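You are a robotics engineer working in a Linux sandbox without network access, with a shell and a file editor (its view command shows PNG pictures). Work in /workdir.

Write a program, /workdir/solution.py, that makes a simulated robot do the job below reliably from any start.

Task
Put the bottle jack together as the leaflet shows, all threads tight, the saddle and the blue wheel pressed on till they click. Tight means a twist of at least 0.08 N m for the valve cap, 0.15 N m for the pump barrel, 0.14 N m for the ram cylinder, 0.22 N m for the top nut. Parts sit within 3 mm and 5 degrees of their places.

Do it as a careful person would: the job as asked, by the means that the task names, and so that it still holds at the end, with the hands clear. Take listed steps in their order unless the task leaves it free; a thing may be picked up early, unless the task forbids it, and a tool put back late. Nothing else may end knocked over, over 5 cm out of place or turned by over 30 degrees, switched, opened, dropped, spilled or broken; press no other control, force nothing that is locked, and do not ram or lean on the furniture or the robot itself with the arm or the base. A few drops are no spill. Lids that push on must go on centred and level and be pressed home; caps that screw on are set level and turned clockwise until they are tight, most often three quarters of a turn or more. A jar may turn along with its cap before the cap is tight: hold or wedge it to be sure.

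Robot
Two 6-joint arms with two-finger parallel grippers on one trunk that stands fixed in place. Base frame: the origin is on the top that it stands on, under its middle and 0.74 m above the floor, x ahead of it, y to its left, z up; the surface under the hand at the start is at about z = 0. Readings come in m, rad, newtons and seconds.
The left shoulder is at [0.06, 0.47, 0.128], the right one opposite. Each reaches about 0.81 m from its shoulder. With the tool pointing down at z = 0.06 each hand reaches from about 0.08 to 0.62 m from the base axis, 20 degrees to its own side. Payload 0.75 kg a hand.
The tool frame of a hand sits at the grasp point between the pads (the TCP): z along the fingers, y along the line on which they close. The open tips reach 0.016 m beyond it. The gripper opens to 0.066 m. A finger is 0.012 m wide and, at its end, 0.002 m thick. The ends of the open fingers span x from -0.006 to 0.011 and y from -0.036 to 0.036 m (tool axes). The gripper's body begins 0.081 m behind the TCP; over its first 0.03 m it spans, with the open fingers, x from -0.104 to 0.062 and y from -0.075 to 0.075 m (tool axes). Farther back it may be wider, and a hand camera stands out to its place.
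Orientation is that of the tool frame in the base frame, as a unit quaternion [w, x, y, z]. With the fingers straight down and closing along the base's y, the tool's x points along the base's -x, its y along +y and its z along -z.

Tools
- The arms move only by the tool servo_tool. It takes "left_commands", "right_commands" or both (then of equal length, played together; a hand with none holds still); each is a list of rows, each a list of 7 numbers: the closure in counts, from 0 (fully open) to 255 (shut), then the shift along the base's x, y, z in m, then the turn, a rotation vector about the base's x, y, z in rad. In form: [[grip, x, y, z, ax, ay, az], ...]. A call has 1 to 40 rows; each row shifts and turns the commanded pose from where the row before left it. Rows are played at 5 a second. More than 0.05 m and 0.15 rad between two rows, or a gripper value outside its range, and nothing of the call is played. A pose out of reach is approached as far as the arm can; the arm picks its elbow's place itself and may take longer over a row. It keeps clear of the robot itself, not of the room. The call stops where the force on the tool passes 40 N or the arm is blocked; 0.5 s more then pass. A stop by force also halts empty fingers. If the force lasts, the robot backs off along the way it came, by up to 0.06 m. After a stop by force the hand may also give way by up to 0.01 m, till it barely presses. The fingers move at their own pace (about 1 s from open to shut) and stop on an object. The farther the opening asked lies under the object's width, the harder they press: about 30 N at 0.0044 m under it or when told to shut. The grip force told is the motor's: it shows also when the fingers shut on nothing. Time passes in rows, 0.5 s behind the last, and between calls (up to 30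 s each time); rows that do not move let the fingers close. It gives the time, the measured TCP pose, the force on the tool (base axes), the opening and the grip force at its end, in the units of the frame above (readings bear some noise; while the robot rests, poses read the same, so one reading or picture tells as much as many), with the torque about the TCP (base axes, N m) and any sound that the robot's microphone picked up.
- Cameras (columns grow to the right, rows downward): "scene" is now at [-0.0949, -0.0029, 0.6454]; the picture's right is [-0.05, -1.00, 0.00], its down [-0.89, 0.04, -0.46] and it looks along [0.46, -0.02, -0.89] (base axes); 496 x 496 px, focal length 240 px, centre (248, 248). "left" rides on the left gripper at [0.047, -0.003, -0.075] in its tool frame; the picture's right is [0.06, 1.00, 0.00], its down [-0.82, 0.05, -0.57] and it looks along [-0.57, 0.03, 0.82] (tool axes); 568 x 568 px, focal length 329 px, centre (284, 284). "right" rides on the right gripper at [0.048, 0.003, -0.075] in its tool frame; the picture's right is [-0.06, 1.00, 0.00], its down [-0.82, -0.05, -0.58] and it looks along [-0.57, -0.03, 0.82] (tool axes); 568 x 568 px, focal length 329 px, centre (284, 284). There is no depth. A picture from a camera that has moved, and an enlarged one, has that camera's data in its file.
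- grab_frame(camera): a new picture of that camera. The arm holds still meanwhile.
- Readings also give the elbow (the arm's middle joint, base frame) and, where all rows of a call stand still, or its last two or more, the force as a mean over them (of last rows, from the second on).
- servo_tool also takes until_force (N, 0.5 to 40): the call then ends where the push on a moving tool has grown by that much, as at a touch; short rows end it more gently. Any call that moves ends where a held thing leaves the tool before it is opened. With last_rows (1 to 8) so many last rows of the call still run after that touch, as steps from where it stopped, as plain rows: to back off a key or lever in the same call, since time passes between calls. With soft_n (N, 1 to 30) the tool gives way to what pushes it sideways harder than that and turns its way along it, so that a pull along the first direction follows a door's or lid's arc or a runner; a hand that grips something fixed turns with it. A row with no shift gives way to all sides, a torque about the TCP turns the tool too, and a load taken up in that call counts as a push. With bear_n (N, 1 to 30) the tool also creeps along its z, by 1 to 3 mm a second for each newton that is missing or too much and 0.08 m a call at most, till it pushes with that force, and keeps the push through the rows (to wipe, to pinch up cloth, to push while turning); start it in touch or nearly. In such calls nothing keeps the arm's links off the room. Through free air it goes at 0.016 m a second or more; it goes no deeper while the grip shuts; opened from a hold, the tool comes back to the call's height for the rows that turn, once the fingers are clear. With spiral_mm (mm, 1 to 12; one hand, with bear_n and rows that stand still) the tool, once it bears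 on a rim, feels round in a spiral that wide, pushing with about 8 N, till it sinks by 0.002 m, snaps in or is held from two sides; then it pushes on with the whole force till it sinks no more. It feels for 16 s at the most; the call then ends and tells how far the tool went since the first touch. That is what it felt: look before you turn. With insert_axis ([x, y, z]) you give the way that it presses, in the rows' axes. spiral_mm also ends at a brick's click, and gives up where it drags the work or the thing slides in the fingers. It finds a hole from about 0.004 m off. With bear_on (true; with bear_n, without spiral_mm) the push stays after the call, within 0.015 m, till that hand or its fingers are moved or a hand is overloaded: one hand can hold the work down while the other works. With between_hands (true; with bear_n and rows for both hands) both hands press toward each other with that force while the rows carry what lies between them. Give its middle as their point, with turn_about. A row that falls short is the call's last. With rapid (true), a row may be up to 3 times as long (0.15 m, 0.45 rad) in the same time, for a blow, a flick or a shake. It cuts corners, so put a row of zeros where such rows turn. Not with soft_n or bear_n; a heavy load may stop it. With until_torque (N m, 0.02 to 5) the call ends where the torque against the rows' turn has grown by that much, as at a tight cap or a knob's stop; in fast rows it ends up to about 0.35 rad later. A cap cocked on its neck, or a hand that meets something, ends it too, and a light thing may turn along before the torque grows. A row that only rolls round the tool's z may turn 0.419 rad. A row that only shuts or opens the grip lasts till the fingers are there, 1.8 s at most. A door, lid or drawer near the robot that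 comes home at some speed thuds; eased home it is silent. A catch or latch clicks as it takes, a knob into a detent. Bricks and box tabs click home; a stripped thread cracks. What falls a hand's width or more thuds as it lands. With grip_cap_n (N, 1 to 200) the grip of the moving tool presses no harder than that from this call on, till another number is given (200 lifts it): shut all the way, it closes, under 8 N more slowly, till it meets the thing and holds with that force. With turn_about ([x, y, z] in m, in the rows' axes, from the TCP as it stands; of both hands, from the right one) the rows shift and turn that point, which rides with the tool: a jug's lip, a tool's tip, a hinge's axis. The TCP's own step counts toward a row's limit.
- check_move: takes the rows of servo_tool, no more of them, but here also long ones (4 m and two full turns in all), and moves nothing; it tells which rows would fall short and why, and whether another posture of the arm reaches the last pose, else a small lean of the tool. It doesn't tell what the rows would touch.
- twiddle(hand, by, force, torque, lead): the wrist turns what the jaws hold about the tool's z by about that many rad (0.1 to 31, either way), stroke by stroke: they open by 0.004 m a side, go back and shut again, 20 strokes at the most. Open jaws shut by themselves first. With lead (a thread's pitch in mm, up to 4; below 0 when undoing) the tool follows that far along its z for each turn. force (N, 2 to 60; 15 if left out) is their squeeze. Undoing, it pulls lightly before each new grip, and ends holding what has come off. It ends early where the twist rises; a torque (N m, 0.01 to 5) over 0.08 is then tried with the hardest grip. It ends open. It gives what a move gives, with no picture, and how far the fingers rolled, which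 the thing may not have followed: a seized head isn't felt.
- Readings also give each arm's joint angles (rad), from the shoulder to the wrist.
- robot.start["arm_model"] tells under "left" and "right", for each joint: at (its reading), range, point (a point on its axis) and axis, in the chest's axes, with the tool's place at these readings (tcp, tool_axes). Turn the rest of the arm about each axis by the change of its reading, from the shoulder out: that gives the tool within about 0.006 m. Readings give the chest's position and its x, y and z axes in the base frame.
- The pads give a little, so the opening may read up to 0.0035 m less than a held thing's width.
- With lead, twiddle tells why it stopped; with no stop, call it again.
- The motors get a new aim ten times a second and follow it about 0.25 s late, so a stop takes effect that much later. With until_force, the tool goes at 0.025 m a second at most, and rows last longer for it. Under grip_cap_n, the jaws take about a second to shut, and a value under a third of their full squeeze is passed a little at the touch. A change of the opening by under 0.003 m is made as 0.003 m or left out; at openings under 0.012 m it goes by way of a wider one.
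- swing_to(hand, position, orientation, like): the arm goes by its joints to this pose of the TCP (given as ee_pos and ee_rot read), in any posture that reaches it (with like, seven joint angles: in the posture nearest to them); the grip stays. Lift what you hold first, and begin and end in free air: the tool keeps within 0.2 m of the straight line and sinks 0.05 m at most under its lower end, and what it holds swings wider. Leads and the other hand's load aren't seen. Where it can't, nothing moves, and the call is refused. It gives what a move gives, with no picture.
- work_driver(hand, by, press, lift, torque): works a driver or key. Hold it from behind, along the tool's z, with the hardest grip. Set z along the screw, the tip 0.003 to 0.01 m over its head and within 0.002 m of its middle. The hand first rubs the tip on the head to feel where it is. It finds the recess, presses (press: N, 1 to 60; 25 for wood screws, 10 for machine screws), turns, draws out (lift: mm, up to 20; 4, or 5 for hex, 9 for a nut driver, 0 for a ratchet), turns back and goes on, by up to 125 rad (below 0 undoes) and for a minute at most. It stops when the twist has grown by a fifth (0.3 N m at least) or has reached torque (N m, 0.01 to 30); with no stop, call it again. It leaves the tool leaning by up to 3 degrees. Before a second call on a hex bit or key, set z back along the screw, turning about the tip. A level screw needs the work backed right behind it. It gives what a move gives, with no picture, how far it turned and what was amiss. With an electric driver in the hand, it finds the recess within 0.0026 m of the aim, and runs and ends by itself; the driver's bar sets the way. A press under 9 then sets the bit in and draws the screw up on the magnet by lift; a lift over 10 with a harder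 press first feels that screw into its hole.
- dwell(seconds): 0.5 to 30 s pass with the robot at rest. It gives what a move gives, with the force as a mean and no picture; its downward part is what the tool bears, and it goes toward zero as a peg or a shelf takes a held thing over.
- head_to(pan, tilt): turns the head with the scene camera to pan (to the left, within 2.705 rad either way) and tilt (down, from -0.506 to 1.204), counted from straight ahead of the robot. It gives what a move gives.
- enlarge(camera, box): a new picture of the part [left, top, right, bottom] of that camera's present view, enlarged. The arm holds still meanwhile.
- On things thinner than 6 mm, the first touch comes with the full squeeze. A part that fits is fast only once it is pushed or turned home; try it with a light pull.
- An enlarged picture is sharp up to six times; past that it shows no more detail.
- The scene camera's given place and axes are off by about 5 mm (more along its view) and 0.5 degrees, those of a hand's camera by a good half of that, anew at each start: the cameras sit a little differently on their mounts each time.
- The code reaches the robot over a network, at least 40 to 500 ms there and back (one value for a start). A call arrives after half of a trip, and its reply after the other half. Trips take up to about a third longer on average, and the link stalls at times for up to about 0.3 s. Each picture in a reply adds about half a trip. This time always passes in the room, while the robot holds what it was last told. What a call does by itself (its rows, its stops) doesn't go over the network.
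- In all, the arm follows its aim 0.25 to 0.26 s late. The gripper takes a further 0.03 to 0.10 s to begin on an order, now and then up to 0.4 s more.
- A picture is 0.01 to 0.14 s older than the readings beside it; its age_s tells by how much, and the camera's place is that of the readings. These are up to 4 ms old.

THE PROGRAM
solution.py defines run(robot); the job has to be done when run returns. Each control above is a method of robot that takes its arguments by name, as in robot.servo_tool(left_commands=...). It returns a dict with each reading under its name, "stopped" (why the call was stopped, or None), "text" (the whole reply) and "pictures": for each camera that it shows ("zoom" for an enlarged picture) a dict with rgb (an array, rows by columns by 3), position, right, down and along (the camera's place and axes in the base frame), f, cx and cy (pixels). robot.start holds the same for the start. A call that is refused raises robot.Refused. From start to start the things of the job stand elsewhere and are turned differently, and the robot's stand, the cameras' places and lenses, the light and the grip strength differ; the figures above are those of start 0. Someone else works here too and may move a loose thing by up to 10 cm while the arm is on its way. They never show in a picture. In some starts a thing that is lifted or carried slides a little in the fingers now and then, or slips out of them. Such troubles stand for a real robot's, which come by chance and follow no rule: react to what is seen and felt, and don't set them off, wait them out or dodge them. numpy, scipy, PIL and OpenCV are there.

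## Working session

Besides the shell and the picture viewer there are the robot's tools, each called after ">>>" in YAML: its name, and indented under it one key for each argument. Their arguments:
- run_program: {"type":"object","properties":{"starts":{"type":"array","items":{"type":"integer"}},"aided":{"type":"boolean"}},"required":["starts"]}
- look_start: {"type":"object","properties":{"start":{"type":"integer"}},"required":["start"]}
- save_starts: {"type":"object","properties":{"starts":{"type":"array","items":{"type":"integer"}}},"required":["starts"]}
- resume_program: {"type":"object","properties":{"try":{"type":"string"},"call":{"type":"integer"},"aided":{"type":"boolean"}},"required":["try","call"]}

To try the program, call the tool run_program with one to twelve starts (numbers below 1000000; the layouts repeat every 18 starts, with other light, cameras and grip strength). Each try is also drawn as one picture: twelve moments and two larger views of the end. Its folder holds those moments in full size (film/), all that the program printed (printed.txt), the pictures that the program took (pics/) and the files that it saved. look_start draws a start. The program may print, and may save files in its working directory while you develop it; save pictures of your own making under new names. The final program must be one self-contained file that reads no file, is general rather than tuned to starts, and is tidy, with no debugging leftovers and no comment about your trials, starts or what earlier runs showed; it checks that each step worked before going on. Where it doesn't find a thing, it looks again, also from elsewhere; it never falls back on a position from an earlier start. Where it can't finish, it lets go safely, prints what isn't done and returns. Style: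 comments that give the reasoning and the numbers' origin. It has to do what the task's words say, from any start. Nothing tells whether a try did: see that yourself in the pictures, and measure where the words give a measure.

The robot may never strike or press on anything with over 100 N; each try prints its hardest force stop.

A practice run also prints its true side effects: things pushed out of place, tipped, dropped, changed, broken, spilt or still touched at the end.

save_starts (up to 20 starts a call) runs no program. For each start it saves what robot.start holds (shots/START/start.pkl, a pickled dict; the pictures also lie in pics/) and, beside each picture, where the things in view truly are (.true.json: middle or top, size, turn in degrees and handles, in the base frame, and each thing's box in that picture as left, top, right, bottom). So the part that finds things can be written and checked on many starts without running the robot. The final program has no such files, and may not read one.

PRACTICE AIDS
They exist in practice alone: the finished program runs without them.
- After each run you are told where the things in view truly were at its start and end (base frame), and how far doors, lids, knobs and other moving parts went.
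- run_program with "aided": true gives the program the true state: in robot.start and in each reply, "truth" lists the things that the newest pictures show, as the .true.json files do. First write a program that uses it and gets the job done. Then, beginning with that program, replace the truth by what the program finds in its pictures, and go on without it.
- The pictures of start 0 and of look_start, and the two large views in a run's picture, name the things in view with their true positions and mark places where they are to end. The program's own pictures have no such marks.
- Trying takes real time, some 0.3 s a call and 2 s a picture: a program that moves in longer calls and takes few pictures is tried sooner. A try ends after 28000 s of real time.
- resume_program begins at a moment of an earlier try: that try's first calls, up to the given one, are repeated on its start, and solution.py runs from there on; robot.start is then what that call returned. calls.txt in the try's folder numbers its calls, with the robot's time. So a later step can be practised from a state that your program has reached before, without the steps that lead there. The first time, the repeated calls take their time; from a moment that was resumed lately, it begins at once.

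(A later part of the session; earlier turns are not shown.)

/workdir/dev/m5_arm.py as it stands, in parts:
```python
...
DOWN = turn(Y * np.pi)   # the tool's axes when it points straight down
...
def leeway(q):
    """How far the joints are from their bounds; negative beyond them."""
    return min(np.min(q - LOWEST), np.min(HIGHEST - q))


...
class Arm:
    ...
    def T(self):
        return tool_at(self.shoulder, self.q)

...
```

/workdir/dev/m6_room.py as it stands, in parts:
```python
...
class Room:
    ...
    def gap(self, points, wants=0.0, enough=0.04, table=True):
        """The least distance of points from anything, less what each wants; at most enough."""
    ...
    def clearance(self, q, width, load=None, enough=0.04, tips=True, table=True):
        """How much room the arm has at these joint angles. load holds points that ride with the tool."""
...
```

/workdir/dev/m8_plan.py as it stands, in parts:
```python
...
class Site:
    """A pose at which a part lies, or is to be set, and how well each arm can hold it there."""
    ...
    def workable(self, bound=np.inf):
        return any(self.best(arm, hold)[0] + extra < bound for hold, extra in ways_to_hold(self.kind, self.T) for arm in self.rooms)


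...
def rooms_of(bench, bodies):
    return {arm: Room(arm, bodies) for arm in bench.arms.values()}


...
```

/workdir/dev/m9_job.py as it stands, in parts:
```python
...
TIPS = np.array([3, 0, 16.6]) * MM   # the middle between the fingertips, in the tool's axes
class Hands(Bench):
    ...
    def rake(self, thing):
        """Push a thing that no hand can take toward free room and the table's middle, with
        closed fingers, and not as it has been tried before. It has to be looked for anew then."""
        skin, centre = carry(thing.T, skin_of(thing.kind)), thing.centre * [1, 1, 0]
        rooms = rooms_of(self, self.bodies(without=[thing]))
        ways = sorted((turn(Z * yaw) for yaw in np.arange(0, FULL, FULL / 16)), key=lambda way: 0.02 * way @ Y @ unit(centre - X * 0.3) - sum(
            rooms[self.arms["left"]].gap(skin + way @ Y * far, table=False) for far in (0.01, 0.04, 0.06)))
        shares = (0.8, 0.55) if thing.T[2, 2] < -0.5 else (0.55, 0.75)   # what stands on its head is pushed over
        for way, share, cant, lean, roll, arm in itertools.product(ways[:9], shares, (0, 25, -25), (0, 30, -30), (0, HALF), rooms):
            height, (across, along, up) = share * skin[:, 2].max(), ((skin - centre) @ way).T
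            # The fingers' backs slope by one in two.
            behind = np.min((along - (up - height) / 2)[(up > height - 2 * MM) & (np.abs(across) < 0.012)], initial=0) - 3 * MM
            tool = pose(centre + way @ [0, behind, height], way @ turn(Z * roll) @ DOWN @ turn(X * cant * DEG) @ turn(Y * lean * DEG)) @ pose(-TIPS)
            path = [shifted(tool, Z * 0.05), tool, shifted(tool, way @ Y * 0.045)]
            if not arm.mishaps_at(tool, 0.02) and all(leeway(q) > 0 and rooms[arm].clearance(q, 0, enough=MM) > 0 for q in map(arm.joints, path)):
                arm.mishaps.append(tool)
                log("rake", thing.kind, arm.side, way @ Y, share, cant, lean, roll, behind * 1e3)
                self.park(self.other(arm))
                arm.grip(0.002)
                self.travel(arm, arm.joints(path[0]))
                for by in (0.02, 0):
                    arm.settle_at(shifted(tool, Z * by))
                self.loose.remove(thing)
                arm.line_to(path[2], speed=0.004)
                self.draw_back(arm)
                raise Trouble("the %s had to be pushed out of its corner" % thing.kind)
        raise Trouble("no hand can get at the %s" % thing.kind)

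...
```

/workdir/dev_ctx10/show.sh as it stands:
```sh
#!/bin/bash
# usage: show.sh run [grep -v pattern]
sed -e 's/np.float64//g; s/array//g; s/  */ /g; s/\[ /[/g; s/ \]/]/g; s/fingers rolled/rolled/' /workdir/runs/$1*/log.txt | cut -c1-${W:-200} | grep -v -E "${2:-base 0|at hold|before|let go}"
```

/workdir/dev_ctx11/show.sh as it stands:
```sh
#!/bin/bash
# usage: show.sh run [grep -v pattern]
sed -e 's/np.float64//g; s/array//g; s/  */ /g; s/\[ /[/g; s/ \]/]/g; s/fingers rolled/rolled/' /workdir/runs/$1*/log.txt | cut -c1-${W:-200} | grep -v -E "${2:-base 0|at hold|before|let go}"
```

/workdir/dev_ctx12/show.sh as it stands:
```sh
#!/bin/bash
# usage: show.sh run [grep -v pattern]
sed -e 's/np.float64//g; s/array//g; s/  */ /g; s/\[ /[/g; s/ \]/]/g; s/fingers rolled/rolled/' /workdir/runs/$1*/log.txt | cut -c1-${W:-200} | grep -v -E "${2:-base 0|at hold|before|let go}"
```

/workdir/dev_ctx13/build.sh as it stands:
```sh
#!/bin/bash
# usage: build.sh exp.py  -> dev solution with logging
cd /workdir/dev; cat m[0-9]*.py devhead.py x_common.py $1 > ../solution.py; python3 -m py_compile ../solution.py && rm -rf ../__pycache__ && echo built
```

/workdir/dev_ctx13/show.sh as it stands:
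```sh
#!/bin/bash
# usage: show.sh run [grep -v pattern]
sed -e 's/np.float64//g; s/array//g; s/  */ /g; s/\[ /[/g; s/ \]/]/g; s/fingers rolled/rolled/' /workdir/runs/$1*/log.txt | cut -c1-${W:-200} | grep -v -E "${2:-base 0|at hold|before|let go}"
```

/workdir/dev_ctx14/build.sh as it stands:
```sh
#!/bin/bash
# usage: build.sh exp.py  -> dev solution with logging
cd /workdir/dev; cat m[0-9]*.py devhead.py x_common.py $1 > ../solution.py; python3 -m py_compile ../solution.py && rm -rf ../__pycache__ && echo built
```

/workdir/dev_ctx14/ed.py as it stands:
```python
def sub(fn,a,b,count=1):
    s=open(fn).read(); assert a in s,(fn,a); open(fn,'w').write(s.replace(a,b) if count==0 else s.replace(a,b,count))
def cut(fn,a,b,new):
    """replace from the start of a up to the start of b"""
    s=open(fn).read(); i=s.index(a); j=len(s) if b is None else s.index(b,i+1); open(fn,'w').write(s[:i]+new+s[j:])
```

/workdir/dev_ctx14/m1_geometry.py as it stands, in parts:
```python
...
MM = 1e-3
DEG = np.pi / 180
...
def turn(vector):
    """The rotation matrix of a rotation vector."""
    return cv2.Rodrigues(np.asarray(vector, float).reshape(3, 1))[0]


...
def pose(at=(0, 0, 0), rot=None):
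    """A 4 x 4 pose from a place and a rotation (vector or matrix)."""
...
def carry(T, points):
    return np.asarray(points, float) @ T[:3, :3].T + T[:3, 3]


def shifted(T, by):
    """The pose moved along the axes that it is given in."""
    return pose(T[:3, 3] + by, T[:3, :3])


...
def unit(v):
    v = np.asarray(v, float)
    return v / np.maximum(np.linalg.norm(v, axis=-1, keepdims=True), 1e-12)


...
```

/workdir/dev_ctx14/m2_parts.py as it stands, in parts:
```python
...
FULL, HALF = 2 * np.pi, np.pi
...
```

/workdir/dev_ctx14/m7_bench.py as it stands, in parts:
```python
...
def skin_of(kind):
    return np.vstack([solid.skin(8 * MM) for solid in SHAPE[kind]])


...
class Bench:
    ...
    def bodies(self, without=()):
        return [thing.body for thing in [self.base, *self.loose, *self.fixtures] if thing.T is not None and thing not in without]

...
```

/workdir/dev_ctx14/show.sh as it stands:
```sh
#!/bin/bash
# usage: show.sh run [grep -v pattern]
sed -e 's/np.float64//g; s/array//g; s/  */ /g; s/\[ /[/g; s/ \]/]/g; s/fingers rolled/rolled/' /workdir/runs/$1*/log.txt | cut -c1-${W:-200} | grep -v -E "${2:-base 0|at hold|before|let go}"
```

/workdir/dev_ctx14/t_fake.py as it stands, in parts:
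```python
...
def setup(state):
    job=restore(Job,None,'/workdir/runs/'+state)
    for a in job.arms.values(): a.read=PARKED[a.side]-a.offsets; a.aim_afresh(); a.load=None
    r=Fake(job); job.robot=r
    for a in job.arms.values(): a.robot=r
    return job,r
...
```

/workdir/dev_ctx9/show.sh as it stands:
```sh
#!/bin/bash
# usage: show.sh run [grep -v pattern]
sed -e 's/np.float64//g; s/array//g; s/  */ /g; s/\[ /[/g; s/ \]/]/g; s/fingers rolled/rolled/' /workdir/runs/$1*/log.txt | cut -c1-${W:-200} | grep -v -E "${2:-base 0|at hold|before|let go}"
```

```bash
cd /workdir/dev; export OMP_NUM_THREADS=1; cat > /tmp/t.py <<'E'
from t_fake import *
for fn in ('050_start124/state_16.pkl','050_start121/state_6.pkl'):
    job,r=setup(fn); thing=[t for t in job.loose if t.kind==job.to_fit[0].kind][0]
    skin, centre = carry(thing.T, skin_of(thing.kind)), thing.centre * [1, 1, 0]
    rooms = rooms_of(job, job.bodies(without=[thing])); print(thing.T[:3,2])
    for yaw in np.arange(0, FULL, FULL / 16):
        way=turn(Z*yaw); t0=time.time()
        w=[Site(rooms,thing.kind,shifted(thing.T,way@Y*f)).workable() for f in (0.04,)]; t1=time.time()-t0
        gaps=sum(rooms[job.arms["left"]].gap(skin + way @ Y * far, table=False) for far in (0.01, 0.04, 0.06))
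        n=0
        for share, cant, lean, roll, arm in itertools.product((0.55,0.75), (0, 25, -25), (0, 30, -30), (0, HALF), rooms):
            height, (across, along, up) = share * skin[:, 2].max(), ((skin - centre) @ way).T
            behind = np.min((along - (up - height) / 2)[(up > height - 2 * MM) & (np.abs(across) < 0.012)], initial=0) - 3 * MM
            tool = pose(centre + way @ [0, behind, height], way @ turn(Z * roll) @ DOWN @ turn(X * cant * DEG) @ turn(Y * lean * DEG)) @ pose(-TIPS)
            path = [shifted(tool, Z * 0.05), tool, shifted(tool, way @ Y * 0.045)]
            n+=all(leeway(q) > 0 and rooms[arm].clearance(q, 0, enough=MM) > 0 for q in map(arm.joints, path))
        print((way@Y)[:2],w,'%.1fs gaps %.3f'%(t1,gaps),'feasible',n)
E
python3 - < /tmp/t.py
```

```text
[ 1.   -0.06  0.  ]
[0. 1.] [True] 0.0s gaps 0.095 feasible 0
[-0.38  0.92] [False] 0.1s gaps 0.091 feasible 0
[-0.71  0.71] [False] 0.1s gaps 0.077 feasible 2
[-0.92  0.38] [False] 0.1s gaps 0.039 feasible 6
[-1.  0.] [False] 0.1s gaps -0.003 feasible 6
[-0.92 -0.38] [False] 0.1s gaps -0.020 feasible 0
[-0.71 -0.71] [False] 0.1s gaps -0.028 feasible 0
[-0.38 -0.92] [False] 0.1s gaps -0.031 feasible 0
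[-0. -1.] [False] 0.1s gaps -0.029 feasible 0
[ 0.38 -0.92] [False] 0.1s gaps -0.025 feasible 0
[ 0.71 -0.71] [False] 0.1s gaps -0.019 feasible 2
[ 0.92 -0.38] [False] 0.1s gaps 0.009 feasible 6
[ 1. -0.] [True] 0.0s gaps 0.050 feasible 6
[0.92 0.38] [True] 0.0s gaps 0.081 feasible 0
[0.71 0.71] [True] 0.0s gaps 0.093 feasible 0
[0.38 0.92] [True] 0.0s gaps 0.096 feasible 0
[0.35 0.94 0.  ]
[0. 1.] [True] 0.0s gaps 0.005 feasible 8
[-0.38  0.92] [True] 0.0s gaps 0.012 feasible 9
[-0.71  0.71] [True] 0.0s gaps 0.024 feasible 5
[-0.92  0.38] [True] 0.0s gaps 0.049 feasible 4
[-1.  0.] [True] 0.0s gaps 0.061 feasible 12
[-0.92 -0.38] [True] 0.0s gaps 0.075 feasible 8
[-0.71 -0.71] [True] 0.0s gaps 0.094 feasible 4
[-0.38 -0.92] [False] 0.1s gaps 0.078 feasible 8
[-0. -1.] [False] 0.1s gaps 0.042 feasible 8
[ 0.38 -0.92] [False] 0.1s gaps 0.005 feasible 10
[ 0.71 -0.71] [False] 0.1s gaps -0.015 feasible 6
[ 0.92 -0.38] [False] 0.0s gaps -0.032 feasible 8
[ 1. -0.] [False] 0.1s gaps -0.033 feasible 12
[0.92 0.38] [False] 0.0s gaps -0.031 feasible 7
[0.71 0.71] [False] 0.1s gaps -0.014 feasible 5
[0.38 0.92] [False] 0.1s gaps 0.010 feasible 8
```

```bash
cd /workdir/dev; python3 - <<'E'
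from ed import *
sub('m9_job.py','''        """Push a thing that no hand can take toward free room and the table's middle, with
        closed fingers, and not as it has been tried before. It has to be looked for anew then."""
''','''        """Push a thing that no hand can take toward free room where one can, with closed
        fingers, and not as it has been tried before. It has to be looked for anew then."""
''')
cut('m9_job.py','''        ways = sorted((turn(Z * yaw) for yaw in np.arange(0, FULL, FULL / 16))''','''        shares = (0.8''','''
        def promise(way):
            room = sum(rooms[self.arms["left"]].gap(skin + way @ Y * far, table=False) for far in (0.01, 0.04, 0.06))
            inward = way @ Y @ unit(X * 0.3 - centre)
            return room + 0.015 * inward + 0.06 * Site(rooms, thing.kind, shifted(thing.T, way @ Y * 0.04)).workable()

        ways = sorted((turn(Z * yaw) for yaw in np.arange(0, FULL, FULL / 16)), key=promise, reverse=True)
''')
E
./build.sh x_wash.py
```

```text
built
```

>>> run_program:
  starts: [124,88,120,111,75,110,73,85]
  aided: true

```text
start 124: the program ran to its end; ended at 1015 s after 657 calls; force stops 0; side effects: jack pin is still touched; picture: runs/052_start124/film.png
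truly, at the start (base frame, m): jack base middle [0.406, 0.014, 0.051], turned 22.0 degrees; check valve middle [0.437, -0.181, 0.012], turned -50.0 degrees; return spring middle [0.292, -0.358, 0.01], turned -100.0 degrees; pump plunger middle [0.359, 0.137, 0.021], turned -60.0 degrees; tank seal middle [0.47, 0.227, 0.019], turned -90.0 degrees; jack ram middle [0.442, -0.237, 0.073], turned -65.0 degrees; pump lever middle [0.279, -0.17, 0.009], turned -71.0 degrees; pivot pin middle [0.101, -0.36, 0.01], turned 89.0 degrees; jack handle middle [0.473, -0.353, 0.011], turned -156.0 degrees; valve cap middle [0.287, 0.169, 0.013], turned -147.0 degrees; pump barrel middle [0.203, -0.02, 0.013], turned -141.0 degrees; ram cylinder middle [0.178, 0.158, 0.015], turned -106.0 degrees; top nut middle [0.359, 0.264, 0.013], turned 100.0 degrees; jack saddle middle [0.376, -0.114, 0.008], turned 151.0 degrees; release wheel middle [0.272, -0.078, 0.009], turned -18.0 degrees; leaflet middle [0.628, -0.002, 0.133], turned -90.0 degrees
truly, at the end (base frame, m): jack base middle [0.227, 0.031, 0.051], turned 21.0 degrees; check valve middle [0.209, 0.262, 0.012], turned -27.0 degrees; copper washer middle [0.279, 0.247, 0.001], turned -14.0 degrees; return spring middle [0.292, -0.358, 0.01], turned -100.0 degrees; pump plunger middle [0.359, 0.137, 0.021], turned -60.0 degrees; tank seal middle [0.47, 0.306, 0.019], turned -89.0 degrees; tank seal middle [0.471, 0.226, 0.019], turned -89.0 degrees; jack ram middle [0.442, -0.237, 0.073], turned -65.0 degrees; oil tank middle [0.402, 0.441, 0.045], turned 175.0 degrees; pump lever middle [0.102, 0.197, 0.009], turned -89.0 degrees; pivot pin middle [0.105, -0.328, 0.05], turned 87.0 degrees; jack handle middle [0.473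, -0.353, 0.011], turned -156.0 degrees; valve cap middle [0.284, 0.371, 0.013], turned -92.0 degrees; valve cap middle [0.287, 0.169, 0.013], turned -147.0 degrees; pump barrel middle [0.104, -0.12, 0.013], turned 178.0 degrees; ram cylinder middle [0.178, 0.158, 0.015], turned -106.0 degrees

start 88: the program ran to its end; ended at 382 s after 295 calls; force stops 0; side effects: jack washer is still touched; picture: runs/052_start88/film.png
truly, at the start (base frame, m): jack base middle [0.406, 0.014, 0.051], turned 22.0 degrees; check valve middle [0.437, -0.181, 0.012], turned -50.0 degrees; copper washer middle [0.452, 0.169, 0.017], turned -90.0 degrees; return spring middle [0.292, -0.358, 0.01], turned -100.0 degrees; pump plunger middle [0.359, 0.137, 0.021], turned -60.0 degrees; tank seal middle [0.47, 0.307, 0.019], turned -90.0 degrees; tank seal middle [0.47, 0.227, 0.019], turned -90.0 degrees; jack ram middle [0.442, -0.237, 0.073], turned -65.0 degrees; oil tank middle [0.402, 0.441, 0.045], turned 175.0 degrees; pump lever middle [0.279, -0.17, 0.009], turned -71.0 degrees; pivot pin middle [0.101, -0.36, 0.01], turned 89.0 degrees; jack handle middle [0.473, -0.353, 0.011], turned -156.0 degrees; valve cap middle [0.284, 0.371, 0.013], turned -92.0 degrees; valve cap middle [0.287, 0.169, 0.013], turned -147.0 degrees; pump barrel middle [0.203, -0.02, 0.013], turned -141.0 degrees; ram cylinder middle [0.178, 0.158, 0.015], turned -106.0 degrees
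truly, at the end (base frame, m): jack base middle [0.287, 0.038, 0.051], turned -82.0 degrees; check valve middle [0.437, -0.181, 0.012], turned -50.0 degrees; check valve middle [0.209, 0.262, 0.012], turned -27.0 degrees; copper washer middle [0.299, 0.054, 0.212], turned 19.0 degrees; return spring middle [0.292, -0.358, 0.01], turned -100.0 degrees; pump plunger middle [0.359, 0.137, 0.021], turned -60.0 degrees; tank seal middle [0.47, 0.307, 0.019], turned -90.0 degrees; tank seal middle [0.47, 0.227, 0.019], turned -90.0 degrees; jack ram middle [0.442, -0.237, 0.073], turned -65.0 degrees; oil tank middle [0.402, 0.441, 0.045], turned 175.0 degrees; pump lever middle [0.279, -0.17, 0.009], turned -71.0 degrees; pivot pin middle [0.101, -0.36, 0.01], turned 89.0 degrees; jack handle middle [0.473, -0.353, 0.011], turned -156.0 degrees; valve cap middle [0.284, 0.371, 0.013], turned -92.0 degrees; valve cap middle [0.287, 0.169, 0.013], turned -147.0 degrees; pump barrel middle [0.203, -0.02, 0.013], turned -141.0 degrees

start 120: the program ran to its end; ended at 1199 s after 741 calls; force stops 0; side effects: none; picture: runs/052_start120/film.png
truly, at the start (base frame, m): jack base middle [0.13, -0.142, 0.051], turned -91.0 degrees; check valve middle [0.283, -0.239, 0.012], turned -14.0 degrees; check valve middle [0.505, 0.196, 0.012], turned -83.0 degrees; copper washer middle [0.402, 0.102, 0.017], turned -90.0 degrees; return spring middle [0.501, -0.331, 0.01], turned -165.0 degrees; pump plunger middle [0.171, 0.159, 0.021], turned 16.0 degrees; tank seal middle [0.421, 0.24, 0.019], turned -90.0 degrees; tank seal middle [0.421, 0.16, 0.019], turned -90.0 degrees; jack ram middle [0.449, -0.299, 0.073], turned -97.0 degrees; oil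 tank middle [0.065, 0.155, 0.045], turned 96.0 degrees; pump lever middle [0.282, -0.471, 0.009], turned -33.0 degrees; pivot pin middle [0.413, -0.123, 0.01], turned 74.0 degrees; jack handle middle [0.376, -0.281, 0.011], turned 114.0 degrees; valve cap middle [0.339, -0.001, 0.013], turned -99.0 degrees; valve cap middle [0.29, 0.339, 0.013], turned -1.0 degrees; pump barrel middle [0.231, 0.115, 0.013], turned -176.0 degrees
truly, at the end (base frame, m): jack base middle [0.196, 0.007, 0.051], turned -45.0 degrees; check valve middle [0.283, -0.239, 0.012], turned -14.0 degrees; check valve middle [0.505, 0.196, 0.012], turned -83.0 degrees; pump plunger middle [0.171, 0.159, 0.021], turned 16.0 degrees; tank seal middle [0.43, 0.239, 0.019], turned -82.0 degrees; tank seal middle [0.44, 0.159, 0.019], turned -82.0 degrees; jack ram middle [0.449, -0.299, 0.073], turned -97.0 degrees; oil tank middle [0.065, 0.155, 0.045], turned 96.0 degrees; pump lever middle [0.105, -0.145, 0.009], turned 90.0 degrees; pivot pin middle [0.413, -0.123, 0.01], turned 74.0 degrees; jack handle middle [0.376, -0.281, 0.011], turned 114.0 degrees; valve cap middle [0.339, -0.001, 0.013], turned -99.0 degrees; valve cap middle [0.29, 0.339, 0.013], turned -1.0 degrees; pump barrel middle [0.231, 0.115, 0.013], turned -176.0 degrees; ram cylinder middle [0.307, -0.347, 0.015], turned 46.0 degrees; top nut middle [0.282, 0.064, 0.013], turned -168.0 degrees

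start 111: the program ran to its end; ended at 632 s after 405 calls; force stops 0; side effects: none; picture: runs/052_start111/film.png
truly, at the start (base frame, m): jack base middle [0.279, 0.058, 0.051], turned -90.0 degrees; check valve middle [0.366, 0.176, 0.012], turned -30.0 degrees; return spring middle [0.36, -0.166, 0.01], turned -20.0 degrees; pump plunger middle [0.474, 0.128, 0.021], turned -127.0 degrees; tank seal middle [0.461, 0.458, 0.019], turned -96.0 degrees; tank seal middle [0.452, 0.378, 0.019], turned -96.0 degrees; jack ram middle [0.52, -0.152, 0.073], turned -67.0 degrees; oil tank middle [0.351, 0.475, 0.045], turned -175.0 degrees; pump lever middle [0.332, -0.095, 0.009], turned -26.0 degrees; pivot pin middle [0.462, 0.024, 0.01], turned 169.0 degrees; jack handle middle [0.338, -0.255, 0.011], turned 33.0 degrees; valve cap middle [0.312, 0.394, 0.013], turned 166.0 degrees; valve cap middle [0.265, 0.199, 0.013], turned 84.0 degrees; pump barrel middle [0.449, -0.07, 0.013], turned -138.0 degrees; ram cylinder middle [0.118, 0.239, 0.015], turned 104.0 degrees; top nut middle [0.214, 0.294, 0.013], turned -81.0 degrees
truly, at the end (base frame, m): jack base middle [0.276, 0.063, 0.051], turned -92.0 degrees; check valve middle [0.366, 0.176, 0.012], turned -30.0 degrees; return spring middle [0.36, -0.166, 0.01], turned -20.0 degrees; pump plunger middle [0.474, 0.128, 0.021], turned -127.0 degrees; tank seal middle [0.461, 0.457, 0.019], turned -96.0 degrees; tank seal middle [0.452, 0.378, 0.019], turned -96.0 degrees; jack ram middle [0.52, -0.152, 0.073], turned -67.0 degrees; oil tank middle [0.351, 0.475, 0.045], turned -175.0 degrees; pump lever middle [0.096, -0.148, 0.009], turned 89.0 degrees; pivot pin middle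 [0.462, 0.024, 0.01], turned 169.0 degrees; jack handle middle [0.338, -0.255, 0.011], turned 33.0 degrees; valve cap middle [0.312, 0.394, 0.013], turned 166.0 degrees; valve cap middle [0.265, 0.199, 0.013], turned 84.0 degrees; pump barrel middle [0.449, -0.07, 0.013], turned -138.0 degrees; ram cylinder middle [0.118, 0.239, 0.015], turned 104.0 degrees; top nut middle [0.214, 0.294, 0.013], turned -81.0 degrees

start 75: the program ran to its end; ended at 700 s after 445 calls; force stops 0; side effects: none; picture: runs/052_start75/film.png
truly, at the start (base frame, m): jack base middle [0.279, 0.058, 0.051], turned -90.0 degrees; check valve middle [0.366, 0.176, 0.012], turned -30.0 degrees; copper washer middle [0.428, 0.322, 0.017], turned -96.0 degrees; return spring middle [0.36, -0.166, 0.01], turned -20.0 degrees; pump plunger middle [0.474, 0.128, 0.021], turned -127.0 degrees; tank seal middle [0.461, 0.458, 0.019], turned -96.0 degrees; tank seal middle [0.452, 0.378, 0.019], turned -96.0 degrees; jack ram middle [0.52, -0.152, 0.073], turned -67.0 degrees; oil tank middle [0.351, 0.475, 0.045], turned -175.0 degrees; pump lever middle [0.332, -0.095, 0.009], turned -26.0 degrees; pivot pin middle [0.462, 0.024, 0.01], turned 169.0 degrees; jack handle middle [0.338, -0.255, 0.011], turned 33.0 degrees; valve cap middle [0.312, 0.394, 0.013], turned 166.0 degrees; valve cap middle [0.265, 0.199, 0.013], turned 84.0 degrees; pump barrel middle [0.449, -0.07, 0.013], turned -138.0 degrees; ram cylinder middle [0.118, 0.239, 0.015], turned 104.0 degrees
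truly, at the end (base frame, m): jack base middle [0.278, 0.059, 0.051], turned -91.0 degrees; check valve middle [0.366, 0.176, 0.012], turned -30.0 degrees; return spring middle [0.36, -0.166, 0.01], turned -20.0 degrees; pump plunger middle [0.474, 0.128, 0.021], turned -127.0 degrees; tank seal middle [0.461, 0.458, 0.019], turned -96.0 degrees; tank seal middle [0.453, 0.379, 0.019], turned -96.0 degrees; jack ram middle [0.52, -0.152, 0.073], turned -67.0 degrees; oil tank middle [0.351, 0.475, 0.045], turned -175.0 degrees; pump lever middle [0.095, -0.223, 0.009], turned 89.0 degrees; pivot pin middle [0.462, 0.024, 0.01], turned 169.0 degrees; jack handle middle [0.338, -0.255, 0.011], turned 33.0 degrees; valve cap middle [0.312, 0.394, 0.013], turned 166.0 degrees; valve cap middle [0.265, 0.199, 0.013], turned 84.0 degrees; pump barrel middle [0.449, -0.07, 0.013], turned -138.0 degrees; ram cylinder middle [0.118, 0.239, 0.015], turned 104.0 degrees; top nut middle [0.214, 0.294, 0.013], turned -81.0 degrees

start 110: the program ran to its end; ended at 838 s after 481 calls; force stops 0; side effects: none; picture: runs/052_start110/film.png
truly, at the start (base frame, m): jack base middle [0.34, -0.029, 0.051], turned -20.0 degrees; check valve middle [0.332, 0.192, 0.012], turned 166.0 degrees; copper washer middle [0.435, 0.144, 0.017], turned -82.0 degrees; return spring middle [0.216, -0.137, 0.01], turned 107.0 degrees; pump plunger middle [0.568, 0.335, 0.021], turned -68.0 degrees; tank seal middle [0.433, 0.283, 0.019], turned -82.0 degrees; tank seal middle [0.445, 0.204, 0.019], turned -82.0 degrees; jack ram middle [0.54, -0.256, 0.073], turned -108.0 degrees; oil tank middle [0.257, 0.211, 0.045], turned 55.0 degrees; pump lever middle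 [0.258, -0.338, 0.009], turned 0.0 degrees; pivot pin middle [0.55, -0.389, 0.01], turned 143.0 degrees; jack handle middle [0.413, -0.239, 0.011], turned -103.0 degrees; valve cap middle [0.198, 0.045, 0.013], turned -1.0 degrees; valve cap middle [0.173, 0.343, 0.013], turned -67.0 degrees; pump barrel middle [0.339, -0.18, 0.013], turned 3.0 degrees; ram cylinder middle [0.148, 0.031, 0.015], turned -94.0 degrees
truly, at the end (base frame, m): jack base middle [0.234, 0.031, 0.051], turned -15.0 degrees; check valve middle [0.258, 0.096, 0.012], turned -120.0 degrees; copper washer middle [0.436, 0.142, 0.017], turned -120.0 degrees; return spring middle [0.216, -0.137, 0.01], turned 107.0 degrees; pump plunger middle [0.568, 0.335, 0.021], turned -68.0 degrees; tank seal middle [0.433, 0.283, 0.019], turned -82.0 degrees; tank seal middle [0.444, 0.204, 0.019], turned -82.0 degrees; jack ram middle [0.54, -0.256, 0.073], turned -108.0 degrees; oil tank middle [0.257, 0.211, 0.045], turned 55.0 degrees; pump lever middle [0.27, -0.303, 0.009], turned -135.0 degrees; pivot pin middle [0.55, -0.389, 0.01], turned 143.0 degrees; jack handle middle [0.413, -0.239, 0.011], turned -103.0 degrees; valve cap middle [0.301, 0.373, 0.013], turned 52.0 degrees; valve cap middle [0.173, 0.343, 0.013], turned -67.0 degrees; pump barrel middle [0.339, -0.18, 0.013], turned 3.0 degrees; ram cylinder middle [0.098, 0.147, 0.015], turned -90.0 degrees

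start 73: the program ran to its end; ended at 595 s after 399 calls; force stops 0; side effects: none; picture: runs/052_start73/film.png
truly, at the start (base frame, m): jack base middle [0.19, -0.024, 0.051], turned 96.0 degrees; check valve middle [0.307, 0.163, 0.012], turned 97.0 degrees; copper washer middle [0.385, 0.112, 0.017], turned -98.0 degrees; return spring middle [0.384, -0.291, 0.01], turned 3.0 degrees; pump plunger middle [0.312, 0.041, 0.021], turned -65.0 degrees; tank seal middle [0.421, 0.246, 0.019], turned -98.0 degrees; tank seal middle [0.41, 0.167, 0.019], turned -98.0 degrees; jack ram middle [0.374, -0.226, 0.073], turned -73.0 degrees; oil tank middle [0.518, 0.218, 0.045], turned -39.0 degrees; pump lever middle [0.187, -0.329, 0.009], turned -3.0 degrees; pivot pin middle [0.519, -0.312, 0.01], turned 174.0 degrees; jack handle middle [0.38, -0.408, 0.011], turned -109.0 degrees; valve cap middle [0.236, 0.172, 0.013], turned -68.0 degrees; valve cap middle [0.235, 0.257, 0.013], turned 49.0 degrees; pump barrel middle [0.306, -0.064, 0.013], turned -119.0 degrees; ram cylinder middle [0.446, 0.366, 0.015], turned 14.0 degrees
truly, at the end (base frame, m): jack base middle [0.189, -0.021, 0.051], turned 97.0 degrees; check valve middle [0.362, 0.343, 0.012], turned -144.0 degrees; check valve middle [0.307, 0.163, 0.012], turned 97.0 degrees; copper washer middle [0.386, 0.113, 0.017], turned 45.0 degrees; return spring middle [0.384, -0.291, 0.01], turned 3.0 degrees; pump plunger middle [0.312, 0.041, 0.021], turned -65.0 degrees; tank seal middle [0.421, 0.247, 0.019], turned -98.0 degrees; tank seal middle [0.41, 0.168, 0.019], turned -98.0 degrees; jack ram middle [0.374, -0.226, 0.073], turned -73.0 degrees; oil tank middle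 [0.518, 0.218, 0.045], turned -39.0 degrees; pump lever middle [0.249, -0.299, 0.009], turned 45.0 degrees; jack handle middle [0.38, -0.408, 0.011], turned -109.0 degrees; valve cap middle [0.236, 0.172, 0.013], turned -68.0 degrees; valve cap middle [0.235, 0.257, 0.013], turned 49.0 degrees; ram cylinder middle [0.446, 0.366, 0.015], turned 14.0 degrees; top nut middle [0.117, 0.315, 0.013], turned -79.0 degrees

start 85: the program ran to its end; ended at 877 s after 552 calls; force stops 0; side effects: none; picture: runs/052_start85/film.png
truly, at the start (base frame, m): jack base middle [0.331, 0.073, 0.051], turned -1.0 degrees; check valve middle [0.403, -0.019, 0.012], turned -26.0 degrees; copper washer middle [0.458, 0.224, 0.017], turned -89.0 degrees; return spring middle [0.251, -0.034, 0.01], turned -46.0 degrees; pump plunger middle [0.395, 0.21, 0.021], turned 41.0 degrees; tank seal middle [0.473, 0.362, 0.019], turned -89.0 degrees; tank seal middle [0.475, 0.282, 0.019], turned -89.0 degrees; jack ram middle [0.385, -0.143, 0.073], turned -71.0 degrees; oil tank middle [0.181, 0.094, 0.045], turned -148.0 degrees; pump lever middle [0.295, -0.173, 0.009], turned -141.0 degrees; pivot pin middle [0.404, -0.296, 0.01], turned 144.0 degrees; jack handle middle [0.492, -0.215, 0.011], turned 92.0 degrees; valve cap middle [0.291, 0.328, 0.013], turned -133.0 degrees; valve cap middle [0.134, 0.344, 0.013], turned -80.0 degrees; pump barrel middle [0.073, -0.065, 0.013], turned 173.0 degrees; ram cylinder middle [0.495, 0.077, 0.015], turned 70.0 degrees
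truly, at the end (base frame, m): jack base middle [0.302, 0.127, 0.051], turned -59.0 degrees; check valve middle [0.119, 0.225, 0.012], turned 77.0 degrees; copper washer middle [0.458, 0.225, 0.017], turned -75.0 degrees; return spring middle [0.251, -0.034, 0.01], turned -46.0 degrees; pump plunger middle [0.395, 0.21, 0.021], turned 41.0 degrees; tank seal middle [0.473, 0.363, 0.019], turned -89.0 degrees; tank seal middle [0.474, 0.283, 0.019], turned -89.0 degrees; jack ram middle [0.385, -0.143, 0.073], turned -71.0 degrees; oil tank middle [0.181, 0.094, 0.045], turned -148.0 degrees; pump lever middle [0.098, 0.148, 0.009], turned -90.0 degrees; pivot pin middle [0.404, -0.296, 0.01], turned 144.0 degrees; jack handle middle [0.492, -0.215, 0.011], turned 92.0 degrees; valve cap middle [0.291, 0.328, 0.013], turned -133.0 degrees; valve cap middle [0.134, 0.344, 0.013], turned -80.0 degrees; pump barrel middle [0.073, -0.065, 0.013], turned 173.0 degrees; ram cylinder middle [0.495, 0.077, 0.015], turned 70.0 degrees
```

```bash
cd /workdir/dev; for s in 124 88 120 111 75 110 73 85; do echo == $s; W=135 ./show.sh 052_start$s zzz | grep -E "RESULT|TROUBLE|rake|slide" | sed 's/RESULT //'; done; tail -4 /workdir/runs/052_start88/printed.txt | cut -c1-200
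```

```text
== 124
[58] slide left 0.229 [-0.18 0.02] 0.000 ['barrel']
[166] washer TROUBLE 0.000 the washer does not go in [([63.0, -3.0, 31.0], 12, -129.0)]
[226] washer TROUBLE 1.000 the washer does not go in [([62.0, -2.0, 32.0], 4, -173.0)]
[272] washer TROUBLE 0.000 the fingers did not close on the washer None
[324] washer ok 1.000 left -0.513 [([65.0, -0.0, 19.0], 180, -127.0)] 52
[348] washer ok 0.000 left -0.306 [([64.0, -1.0, 19.0], 180, -128.0)] 19
[375] washer ok 1.000 left -0.363 [([65.0, -2.0, 19.0], 179, -127.0)] 22
[404] washer TROUBLE 0.000 the washer does not go in [([64.0, -1.0, 31.0], 178, -128.0)]
[442] lever TROUBLE 0.000 the fingers did not close on the lever [([-51.0, -122.0, 9.0], 0, -71.0)]
[495] lever ok 2.000 left -2.292 [([72.0, -1.0, 91.0], 1, 21.0)] 53
[523] lever ok 0.000 left -2.544 [([71.0, 2.0, 91.0], 1, 22.0)] 23
[549] lever ok 2.000 left -2.742 [([68.0, 2.0, 91.0], 2, 22.0)] 21
[577] rake pin right [1. -0. 0.] 0.550 0 30 3.142 -31.974
[587] pin the pin had to be pushed out of its corner [[0.122, -0.365, 0.01]]
[606] rake pin right [-0.38 0.92 0.] 0.750 25 30 0 -16.172
[624] pin the pin had to be pushed out of its corner [[0.106, -0.328, 0.01]]
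[657] pin fetched
== 88
[57] slide left 0.305 [-0.12 0.02] -105.000 []
[133] washer ok 0.000 left 4.421 [([65.0, -1.0, 24.0], 9, 97.0)] 30
[141] washer TROUBLE 1.000 the washer has swivelled in the fingers [([68.0, -2.0, 60.0], 5, 97.0)]
[152] washer TROUBLE 0.000 there is no place to set the washer down [([-427.0, 25.0, 294.0], 13, 0.0)]
[161] washer TROUBLE 1.000 there is no place to set the washer down [([-427.0, 25.0, 294.0], 13, 0.0)]
[170] washer TROUBLE 0.000 there is no place to set the washer down [([-427.0, 25.0, 294.0], 13, 0.0)]
[179] washer TROUBLE 1.000 there is no place to set the washer down [([-427.0, 25.0, 294.0], 13, 0.0)]
[188] washer TROUBLE 0.000 there is no place to set the washer down [([-427.0, 25.0, 294.0], 13, 0.0)]
[196] TROUBLE there is no place to set the washer down
[197] lever TROUBLE 0.000 there is no place to set the washer down [([205.0, -37.0, 9.0], 0, -71.0)]
[206] lever TROUBLE 2.000 there is no place to set the washer down [([205.0, -37.0, 9.0], 0, -71.0)]
[215] lever TROUBLE 0.000 there is no place to set the washer down [([205.0, -37.0, 9.0], 0, -71.0)]
[224] lever TROUBLE 2.000 there is no place to set the washer down [([205.0, -37.0, 9.0], 0, -71.0)]
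[232] TROUBLE there is no place to set the washer down
[232] pin there is no place to set the washer down [[0.101, -0.36, 0.01]]
[243] pin there is no place to set the washer down [[0.101, -0.36, 0.01]]
[256] pin there is no place to set the washer down [[0.101, -0.36, 0.01]]
[269] pin there is no place to set the washer down [[0.101, -0.36, 0.01]]
[282] pin there is no place to set the washer down [[0.101, -0.36, 0.01]]
[295] pin there is no place to set the washer down [[0.101, -0.36, 0.01]]
== 120
[78] slide right 0.184 [0.07 0.15] 45.000 ['cylinder']
[190] washer TROUBLE 0.000 the washer does not go in [([69.0, -0.0, 29.0], 37, 19.0)]
[228] washer TROUBLE 1.000 the washer is not where it was [([78.0, 204.0, 18.0], 41, -102.0)]
[286] washer TROUBLE 0.000 the washer does not go in [([69.0, 1.0, 29.0], 42, -7.0)]
[333] washer TROUBLE 1.000 the fingers did not close on the washer [([79.0, 197.0, 14.0], 91, 59.0)]
[399] washer TROUBLE 0.000 the washer is not to be seen []
[456] washer TROUBLE 1.000 the washer is not to be seen []
[514] washer TROUBLE 0.000 the washer is not to be seen []
[597] lever ok 0.000 left -2.293 [([73.0, 1.0, 90.0], 3, -44.0)] 27
[619] lever ok 2.000 left -2.699 [([72.0, 0.0, 90.0], 3, -44.0)] 17
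[643] lever ok 0.000 left -0.783 [([72.0, 0.0, 92.0], 1, -45.0)] 19
[668] lever ok 2.000 left -1.322 [([74.0, -1.0, 91.0], 1, -45.0)] 20
== 111
[95] washer ok 0.000 left 4.409 [([65.0, -1.0, 24.0], 4, 9.0)] 40
[121] washer ok 1.000 left 5.219 [([66.0, 0.0, 24.0], 3, 8.0)] 22
[143] washer ok 0.000 left 4.699 [([66.0, -1.0, 24.0], 8, 8.0)] 18
[168] washer ok 1.000 left 5.258 [([65.0, 0.0, 24.0], 7, 6.0)] 21
[194] washer ok 0.000 left 5.000 [([65.0, 0.0, 24.0], 7, 6.0)] 22
[220] washer ok 1.000 left 5.139 [([65.0, 0.0, 24.0], 15, 4.0)] 22
[244] washer ok 0.000 left 6.404 [([66.0, 0.0, 25.0], 5, 166.0)] 20
[304] lever ok 0.000 left -1.828 [([70.0, 0.0, 92.0], 0, -92.0)] 31
[326] lever ok 2.000 left -3.484 [([72.0, 1.0, 91.0], 2, -92.0)] 17
[351] lever ok 0.000 left -3.683 [([71.0, 0.0, 91.0], 2, -92.0)] 20
[375] lever ok 2.000 left -3.654 [([68.0, 0.0, 91.0], 2, -91.0)] 19
== 75
[86] washer TROUBLE 0.000 the washer has tipped on its stud [([65.0, 0.0, 27.0], 18, 26.0)]
[145] washer ok 1.000 left 4.622 [([65.0, 0.0, 24.0], 2, 152.0)] 59
[178] washer ok 0.000 left 5.470 [([65.0, 0.0, 25.0], 3, 151.0)] 29
[201] washer ok 1.000 left 6.055 [([66.0, 0.0, 25.0], 2, 150.0)] 19
[226] washer ok 0.000 left 5.453 [([65.0, 0.0, 25.0], 3, 151.0)] 21
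[250] washer ok 1.000 left 7.020 [([65.0, 0.0, 25.0], 2, 150.0)] 20
[273] washer ok 0.000 left 6.502 [([65.0, 0.0, 25.0], 2, 150.0)] 19
[334] lever ok 0.000 left 0.229 [([67.0, 0.0, 91.0], 2, -90.0)] 33
[364] lever ok 2.000 left -0.417 [([70.0, 1.0, 91.0], 1, -90.0)] 25
[389] lever ok 0.000 left -0.619 [([69.0, -1.0, 91.0], 1, -91.0)] 20
[415] lever ok 2.000 left -2.431 [([70.0, 0.0, 90.0], 4, -91.0)] 21
== 110
[55] slide right 0.222 [-0.1 0.05] 0.000 ['cylinder', 'cap']
[180] washer ok 0.000 left 5.576 [([65.0, 0.0, 25.0], 0, 139.0)] 37
[207] washer ok 1.000 left 4.809 [([64.0, -0.0, 25.0], 0, 139.0)] 24
[232] washer ok 0.000 left 5.146 [([65.0, -1.0, 25.0], 5, 137.0)] 22
[257] washer ok 1.000 left 6.390 [([65.0, -0.0, 26.0], 8, 136.0)] 21
[282] washer ok 0.000 left 5.145 [([65.0, -1.0, 25.0], 1, 136.0)] 21
[311] washer ok 1.000 left 4.849 [([65.0, -0.0, 25.0], 1, 136.0)] 26
[338] washer ok 0.000 left 5.366 [([65.0, -0.0, 25.0], 0, 137.0)] 23
[395] lever ok 0.000 left -3.052 [([73.0, -0.0, 91.0], 2, -14.0)] 27
[414] lever ok 2.000 left -3.612 [([71.0, 1.0, 90.0], 3, -14.0)] 14
[432] lever ok 0.000 left -3.569 [([73.0, -0.0, 91.0], 2, -15.0)] 13
[452] lever ok 2.000 left -3.979 [([75.0, -1.0, 90.0], 3, -16.0)] 15
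== 73
[87] washer ok 0.000 left 5.660 [([64.0, 0.0, 25.0], 10, -71.0)] 32
[112] washer ok 1.000 left 6.981 [([64.0, 0.0, 26.0], 2, -55.0)] 21
[136] washer ok 0.000 left 5.917 [([64.0, 0.0, 26.0], 1, -54.0)] 20
[159] washer ok 1.000 left 5.950 [([64.0, 0.0, 26.0], 1, -54.0)] 19
[183] washer ok 0.000 left 6.663 [([65.0, 1.0, 26.0], 1, -54.0)] 20
[209] washer ok 1.000 left 7.012 [([66.0, 1.0, 27.0], 2, -53.0)] 22
[234] washer ok 0.000 left 7.214 [([65.0, 1.0, 27.0], 3, -53.0)] 21
[292] lever ok 0.000 left -3.865 [([70.0, 1.0, 88.0], 7, 97.0)] 28
[314] lever ok 2.000 left -2.924 [([68.0, 1.0, 90.0], 3, 98.0)] 17
[342] lever ok 0.000 left -3.750 [([71.0, 0.0, 90.0], 3, 98.0)] 23
[370] lever ok 2.000 left -2.924 [([73.0, 1.0, 91.0], 1, 97.0)] 23
== 85
[55] slide left 0.195 [-0. 0.05] -60.000 []
[94] slide left 0.193 [-0. -0.] -15.000 []
[168] washer ok 0.000 left 5.301 [([66.0, 0.0, 26.0], 6, 152.0)] 35
[191] washer ok 1.000 left 6.796 [([64.0, 0.0, 26.0], 3, 152.0)] 19
[220] washer TROUBLE 0.000 the washer has tipped on its stud [([69.0, 2.0, 29.0], 38, 153.0)]
[280] washer ok 1.000 left 5.249 [([64.0, -0.0, 25.0], 2, 121.0)] 60
[304] washer ok 0.000 left 5.048 [([65.0, -1.0, 25.0], 3, 121.0)] 20
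[328] washer ok 1.000 left 5.634 [([66.0, 0.0, 26.0], 1, 121.0)] 21
[357] washer ok 0.000 left 5.008 [([66.0, 0.0, 25.0], 1, 121.0)] 25
[446] lever ok 0.000 left -2.387 [([69.0, 0.0, 92.0], 0, -59.0)] 59
[470] lever ok 2.000 left -2.403 [([68.0, 0.0, 91.0], 1, -59.0)] 19
[494] lever ok 0.000 left -3.089 [([69.0, 0.0, 91.0], 1, -59.0)] 19
[521] lever ok 2.000 left -5.220 [([67.0, 2.0, 89.0], 5, -59.0)] 22
```

```bash
cd /workdir/dev; W=165 ./show.sh 052_start120 "at hold|base 0" | awk '/plan washer/{f=1} f{print} /RESULT/{if(f&&++n==2)exit}' | sed 's/tilt \[[^]]*\]//' | grep -v advance;  W=165 ./show.sh 052_start124 "at hold|base 0" | awk '/plan washer/{f=1} f{print} /RESULT/{if(f&&++n==3)exit}' | sed 's/tilt \[[^]]*\]//' | grep -v advance
```

```text
[148] plan washer 0.759 left tilts [0, 0] to [239.67 -45.11 18.] cam [1. -0.] hold Hold(station=1.5, lean=0.0, aside=0, cant=0, rise=0)
[151] refind washer 0.953 [4.02 0.99 0.] 4.813
[151] plan washer 0.815 left tilts [0, 0] to [239.67 -45.11 18.] cam [1. -0.] hold Hold(station=1.5, lean=0.0, aside=0, cant=0, rise=0)
[154] refind washer 0.962 [-0.23 -0.99 0.] 4.179
[163] gripped 26.500 [-0. 0.3 0.7 -2.92 -2.04 3.32]
[169] load washer False 26.500 ((0.44), ([-1.25, -0.21, 0.06, 0.02, 0.07, 0.])) ((0.5), ([-1.88, -0.27, 1.09, 0.09, -0.12, -0.]))
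[177] load washer False 26.500 ((0.37), ([-0.04, -0.2 , 0.34, 0.01, 0.03, 0.])) ((0.41), ([-0.4 , -0.12, 0.93, 0.03, 0.15, 0.01]))
[181] wriggle left 9.9 side [-0.5 0.69 0.]  F [-2.9 5.9 0.5] w 26.2 
[182] bear left 9.6 side [-0.59 0.59 0.]  F [-2.14 4.64 4.49] w 26.2 
[183] wriggle on left 11.1 side [1.59 -0.65 0.]  F [1. -3.9 2.] w 25.8 
[184] bear left 10.6 side [2.14 -1.8 0.]  F [0.68 -2.24 4.42] w 25.8 
[185] bear left 10.6 side [2.16 -1.82 0.]  F [0.32 -1.25 4.9] w 25.8 
[186] wriggle on left 10.2 side [1.31 1.48 0.]  F [-0.6 0.6 2.7] w 25.8 
[187] bear left 10.1 side [1.51 1.46 0.]  F [0.33 -0.65 4.94] w 25.8 
[188] wriggle on left 9.0 side [0.94 1.96 0.]  F [-1. 4.6 0.4] w 25.8 
[189] bear left 8.5 side [2.34 0.98 0.]  F [-0.3 3.4 4.95] w 25.8 
[190] RESULT washer TROUBLE 0.000 the washer does not go in [([69.0, -0.0, 29.0], 37, 19.0)]
[203] refresh True []
[203] stock []
[206] load washer True 25.800 ((0.02), ([-0.62, -0.19, -0.2 , 0. , 0.01, 0.])) ((0.47), ([-2.24, 0.06, -0.35, 0.07, -26.66, 0.01]))
[211] landed [-23.2 8.7 20.8] [-3.5 -5.54 6.17]
[213] put left 8.4 side [-5.19 -4.75 0.]  F [-3.1 0.56 4.9] w 25.8 
[215] let go [395.05 94.19 33.74] [0.91 -2.91 5.99]
[221] plan washer 1.170 left tilts [0, 0] to [239.4 -41.33 18.] cam [1. -0.] hold Hold(station=1.5, lean=0.0, aside=0, cant=0, rise=0)
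[224] refind washer 0.490 [2.23 1.93 0.] -0.000
[227] refind washer 0.595 [-0.01 -1.52 0.] 0.000
[228] RESULT washer TROUBLE 1.000 the washer is not where it was [([78.0, 204.0, 18.0], 41, -102.0)]
[129] plan washer 0.647 left tilts [15, 15] to [285.67 56.12 18.] cam [0.93 0.25] hold Hold(station=1.5, lean=-0.2617993877991494, aside=0, cant=0, rise=0)
[132] refind washer 0.926 [-1.43 -1.44 0.] -0.037
[141] gripped 26.700 [0.09 -0.32 0.85 -0.4 -4.18 -1.56]
[147] load washer False 26.700 ((0.02), ([0.44, -0.05, 0.13, 0. , -0.02, -0.])) ((0.39), ([1.79, -1.19, -0.03, 0.12, -0.2 , -0.04]))
[153] load washer False 26.700 ((0.46), ([0.06, -0.14, -0.21, -0.02, -0.05, 0.])) ((0.46), ([0.29, -0.19, -0.65, -0.14, -0.06, 0.03]))
[156] wriggle left 12.5 side [-1. -4.48 0.]  F [-1.8 2.1 4.] w 26.7 
[157] bear left 12.5 side [-0.98 -4.6 0.]  F [-1.84 2.01 4.38] w 26.7 
[158] wriggle on left 12.8 side [1.23 1.16 0.]  F [-0.7 0.3 1.1] w 26.7 
[159] bear left 12.4 side [2.42 -0.34 0.]  F [-0.02 0.28 4.79] w 26.7 
[160] wriggle on left 12.5 side [-1.03 1.88 0.]  F [-1.1 0.9 1.] w 26.7 
[161] bear left 11.1 side [0.6 0.4 0.]  F [-0.77 1.59 4.2] w 26.7 
[162] bear left 11.0 side [0.49 0.6 0.]  F [-1.45 1.71 4.24] w 26.7 
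[163] wriggle on left 11.2 side [-0.46 0.33 0.]  F [0.9 -2. 1.4] w 26.4 
[164] bear left 10.5 side [0.13 -0.24 0.]  F [0.67 -0.47 5.39] w 26.4 
[165] bear left 10.5 side [0.03 -0.14 0.]  F [0.51 -0.97 4.22] w 26.4 
[166] RESULT washer TROUBLE 0.000 the washer does not go in [([63.0, -3.0, 31.0], 12, -129.0)]
[179] refresh True []
[179] stock []
[182] load washer True 26.400 ((0.05), ([-0.07, 0.03, -0.14, 0.01, 0. , -0.])) ((0.3), ([-0.62, 0.15, -0.75, 0.36, 10.39, -0.12]))
[186] put left -0.4 side [0.89 -0.85 0.]  F [-2.46 1.9 3.04] w 26.4 
[188] let go [452.39 170.36 25.52] [-5.1 2.44 2.31]
[194] plan washer 0.855 left tilts [15, 15] to [285.09 57.02 18.] cam [0.93 -0.25] hold Hold(station=1.5, lean=-0.2617993877991494, aside=0, cant=0, rise=0)
[197] refind washer 0.953 [-1.71 -1.19 0.] 0.004
[202] gripped 26.100 [0.27 -0.2 0.35 0.75 1.63 3.87]
[208] load washer False 26.100 ((-0.03), ([0.36, 0.05, 0.18, -0.01, -0.01, 0.])) ((0.44), ([1.89, -1.26, 0.26, -0.17, -0.28, 0.05]))
[214] load washer False 26.100 ((0.49), ([0.1 , -0.04, -0.13, -0.03, -0.07, 0.01])) ((0.48), ([0.25, -0.08, -0.4 , -0.13, -0.19, 0.03]))
[217] wriggle left 11.8 side [-1.18 -2.12 0.]  F [-1.3 0.6 10.1] w 26.1 
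[218] bear left 11.9 side [-0.85 -2.43 0.]  F [-0.42 0.32 4.74] w 26.1 
[219] wriggle on left 12.0 side [0.88 1.83 0.]  F [-1.3 0.9 -0.2] w 26.1 
[220] bear left 11.7 side [1.88 0.87 0.]  F [-0.23 0.94 4.24] w 26.1 
[221] wriggle on left 11.6 side [-2.61 -0.51 0.]  F [-1.8 1. 0.7] w 26.1 
[222] bear left 11.3 side [-1.18 -1.81 0.]  F [-0.97 1.21 4.49] w 26.1 
[223] wriggle on left 11.6 side [-0.48 0.84 0.]  F [-1.9 0.7 0.8] w 26.1 
[224] bear left 10.5 side [0.83 -0.24 0.]  F [-0.26 0.54 4.57] w 26.1 
[225] bear left 10.5 side [0.83 -0.34 0.]  F [-1.19 1.19 4.1] w 26.1 
[226] RESULT washer TROUBLE 1.000 the washer does not go in [([62.0, -2.0, 32.0], 4, -173.0)]
[239] refresh True []
[239] stock []
[242] load washer True 26.100 ((0.29), ([-0.61, 0.01, -0.3 , 0.01, 0.04, -0.01])) ((0.4), ([-0.32, -0.05, -1.2 , 0.22, 3.93, -0.08]))
[250] put left 4.5 side [0.5 -0.63 0.]  F [-1.09 0.82 4.11] w 26.1 
[252] let go [449.84 169.1 31.67] [-4.21 2.54 0.05]
[258] plan washer 1.066 left tilts [15, 15] to [284.92 57.04 18.] cam [-0.93 -0.25] hold Hold(station=1.5, lean=0.2617993877991494, aside=0, cant=0, rise=0)
[262] refind washer 0.642 [-0.71 -1.26 0.] 0.000
[271] gripped 19.800 [0.01 -1.1 -0.06 4.72 -1.66 6.86]
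[272] RESULT washer TROUBLE 0.000 the fingers did not close on the washer None
```

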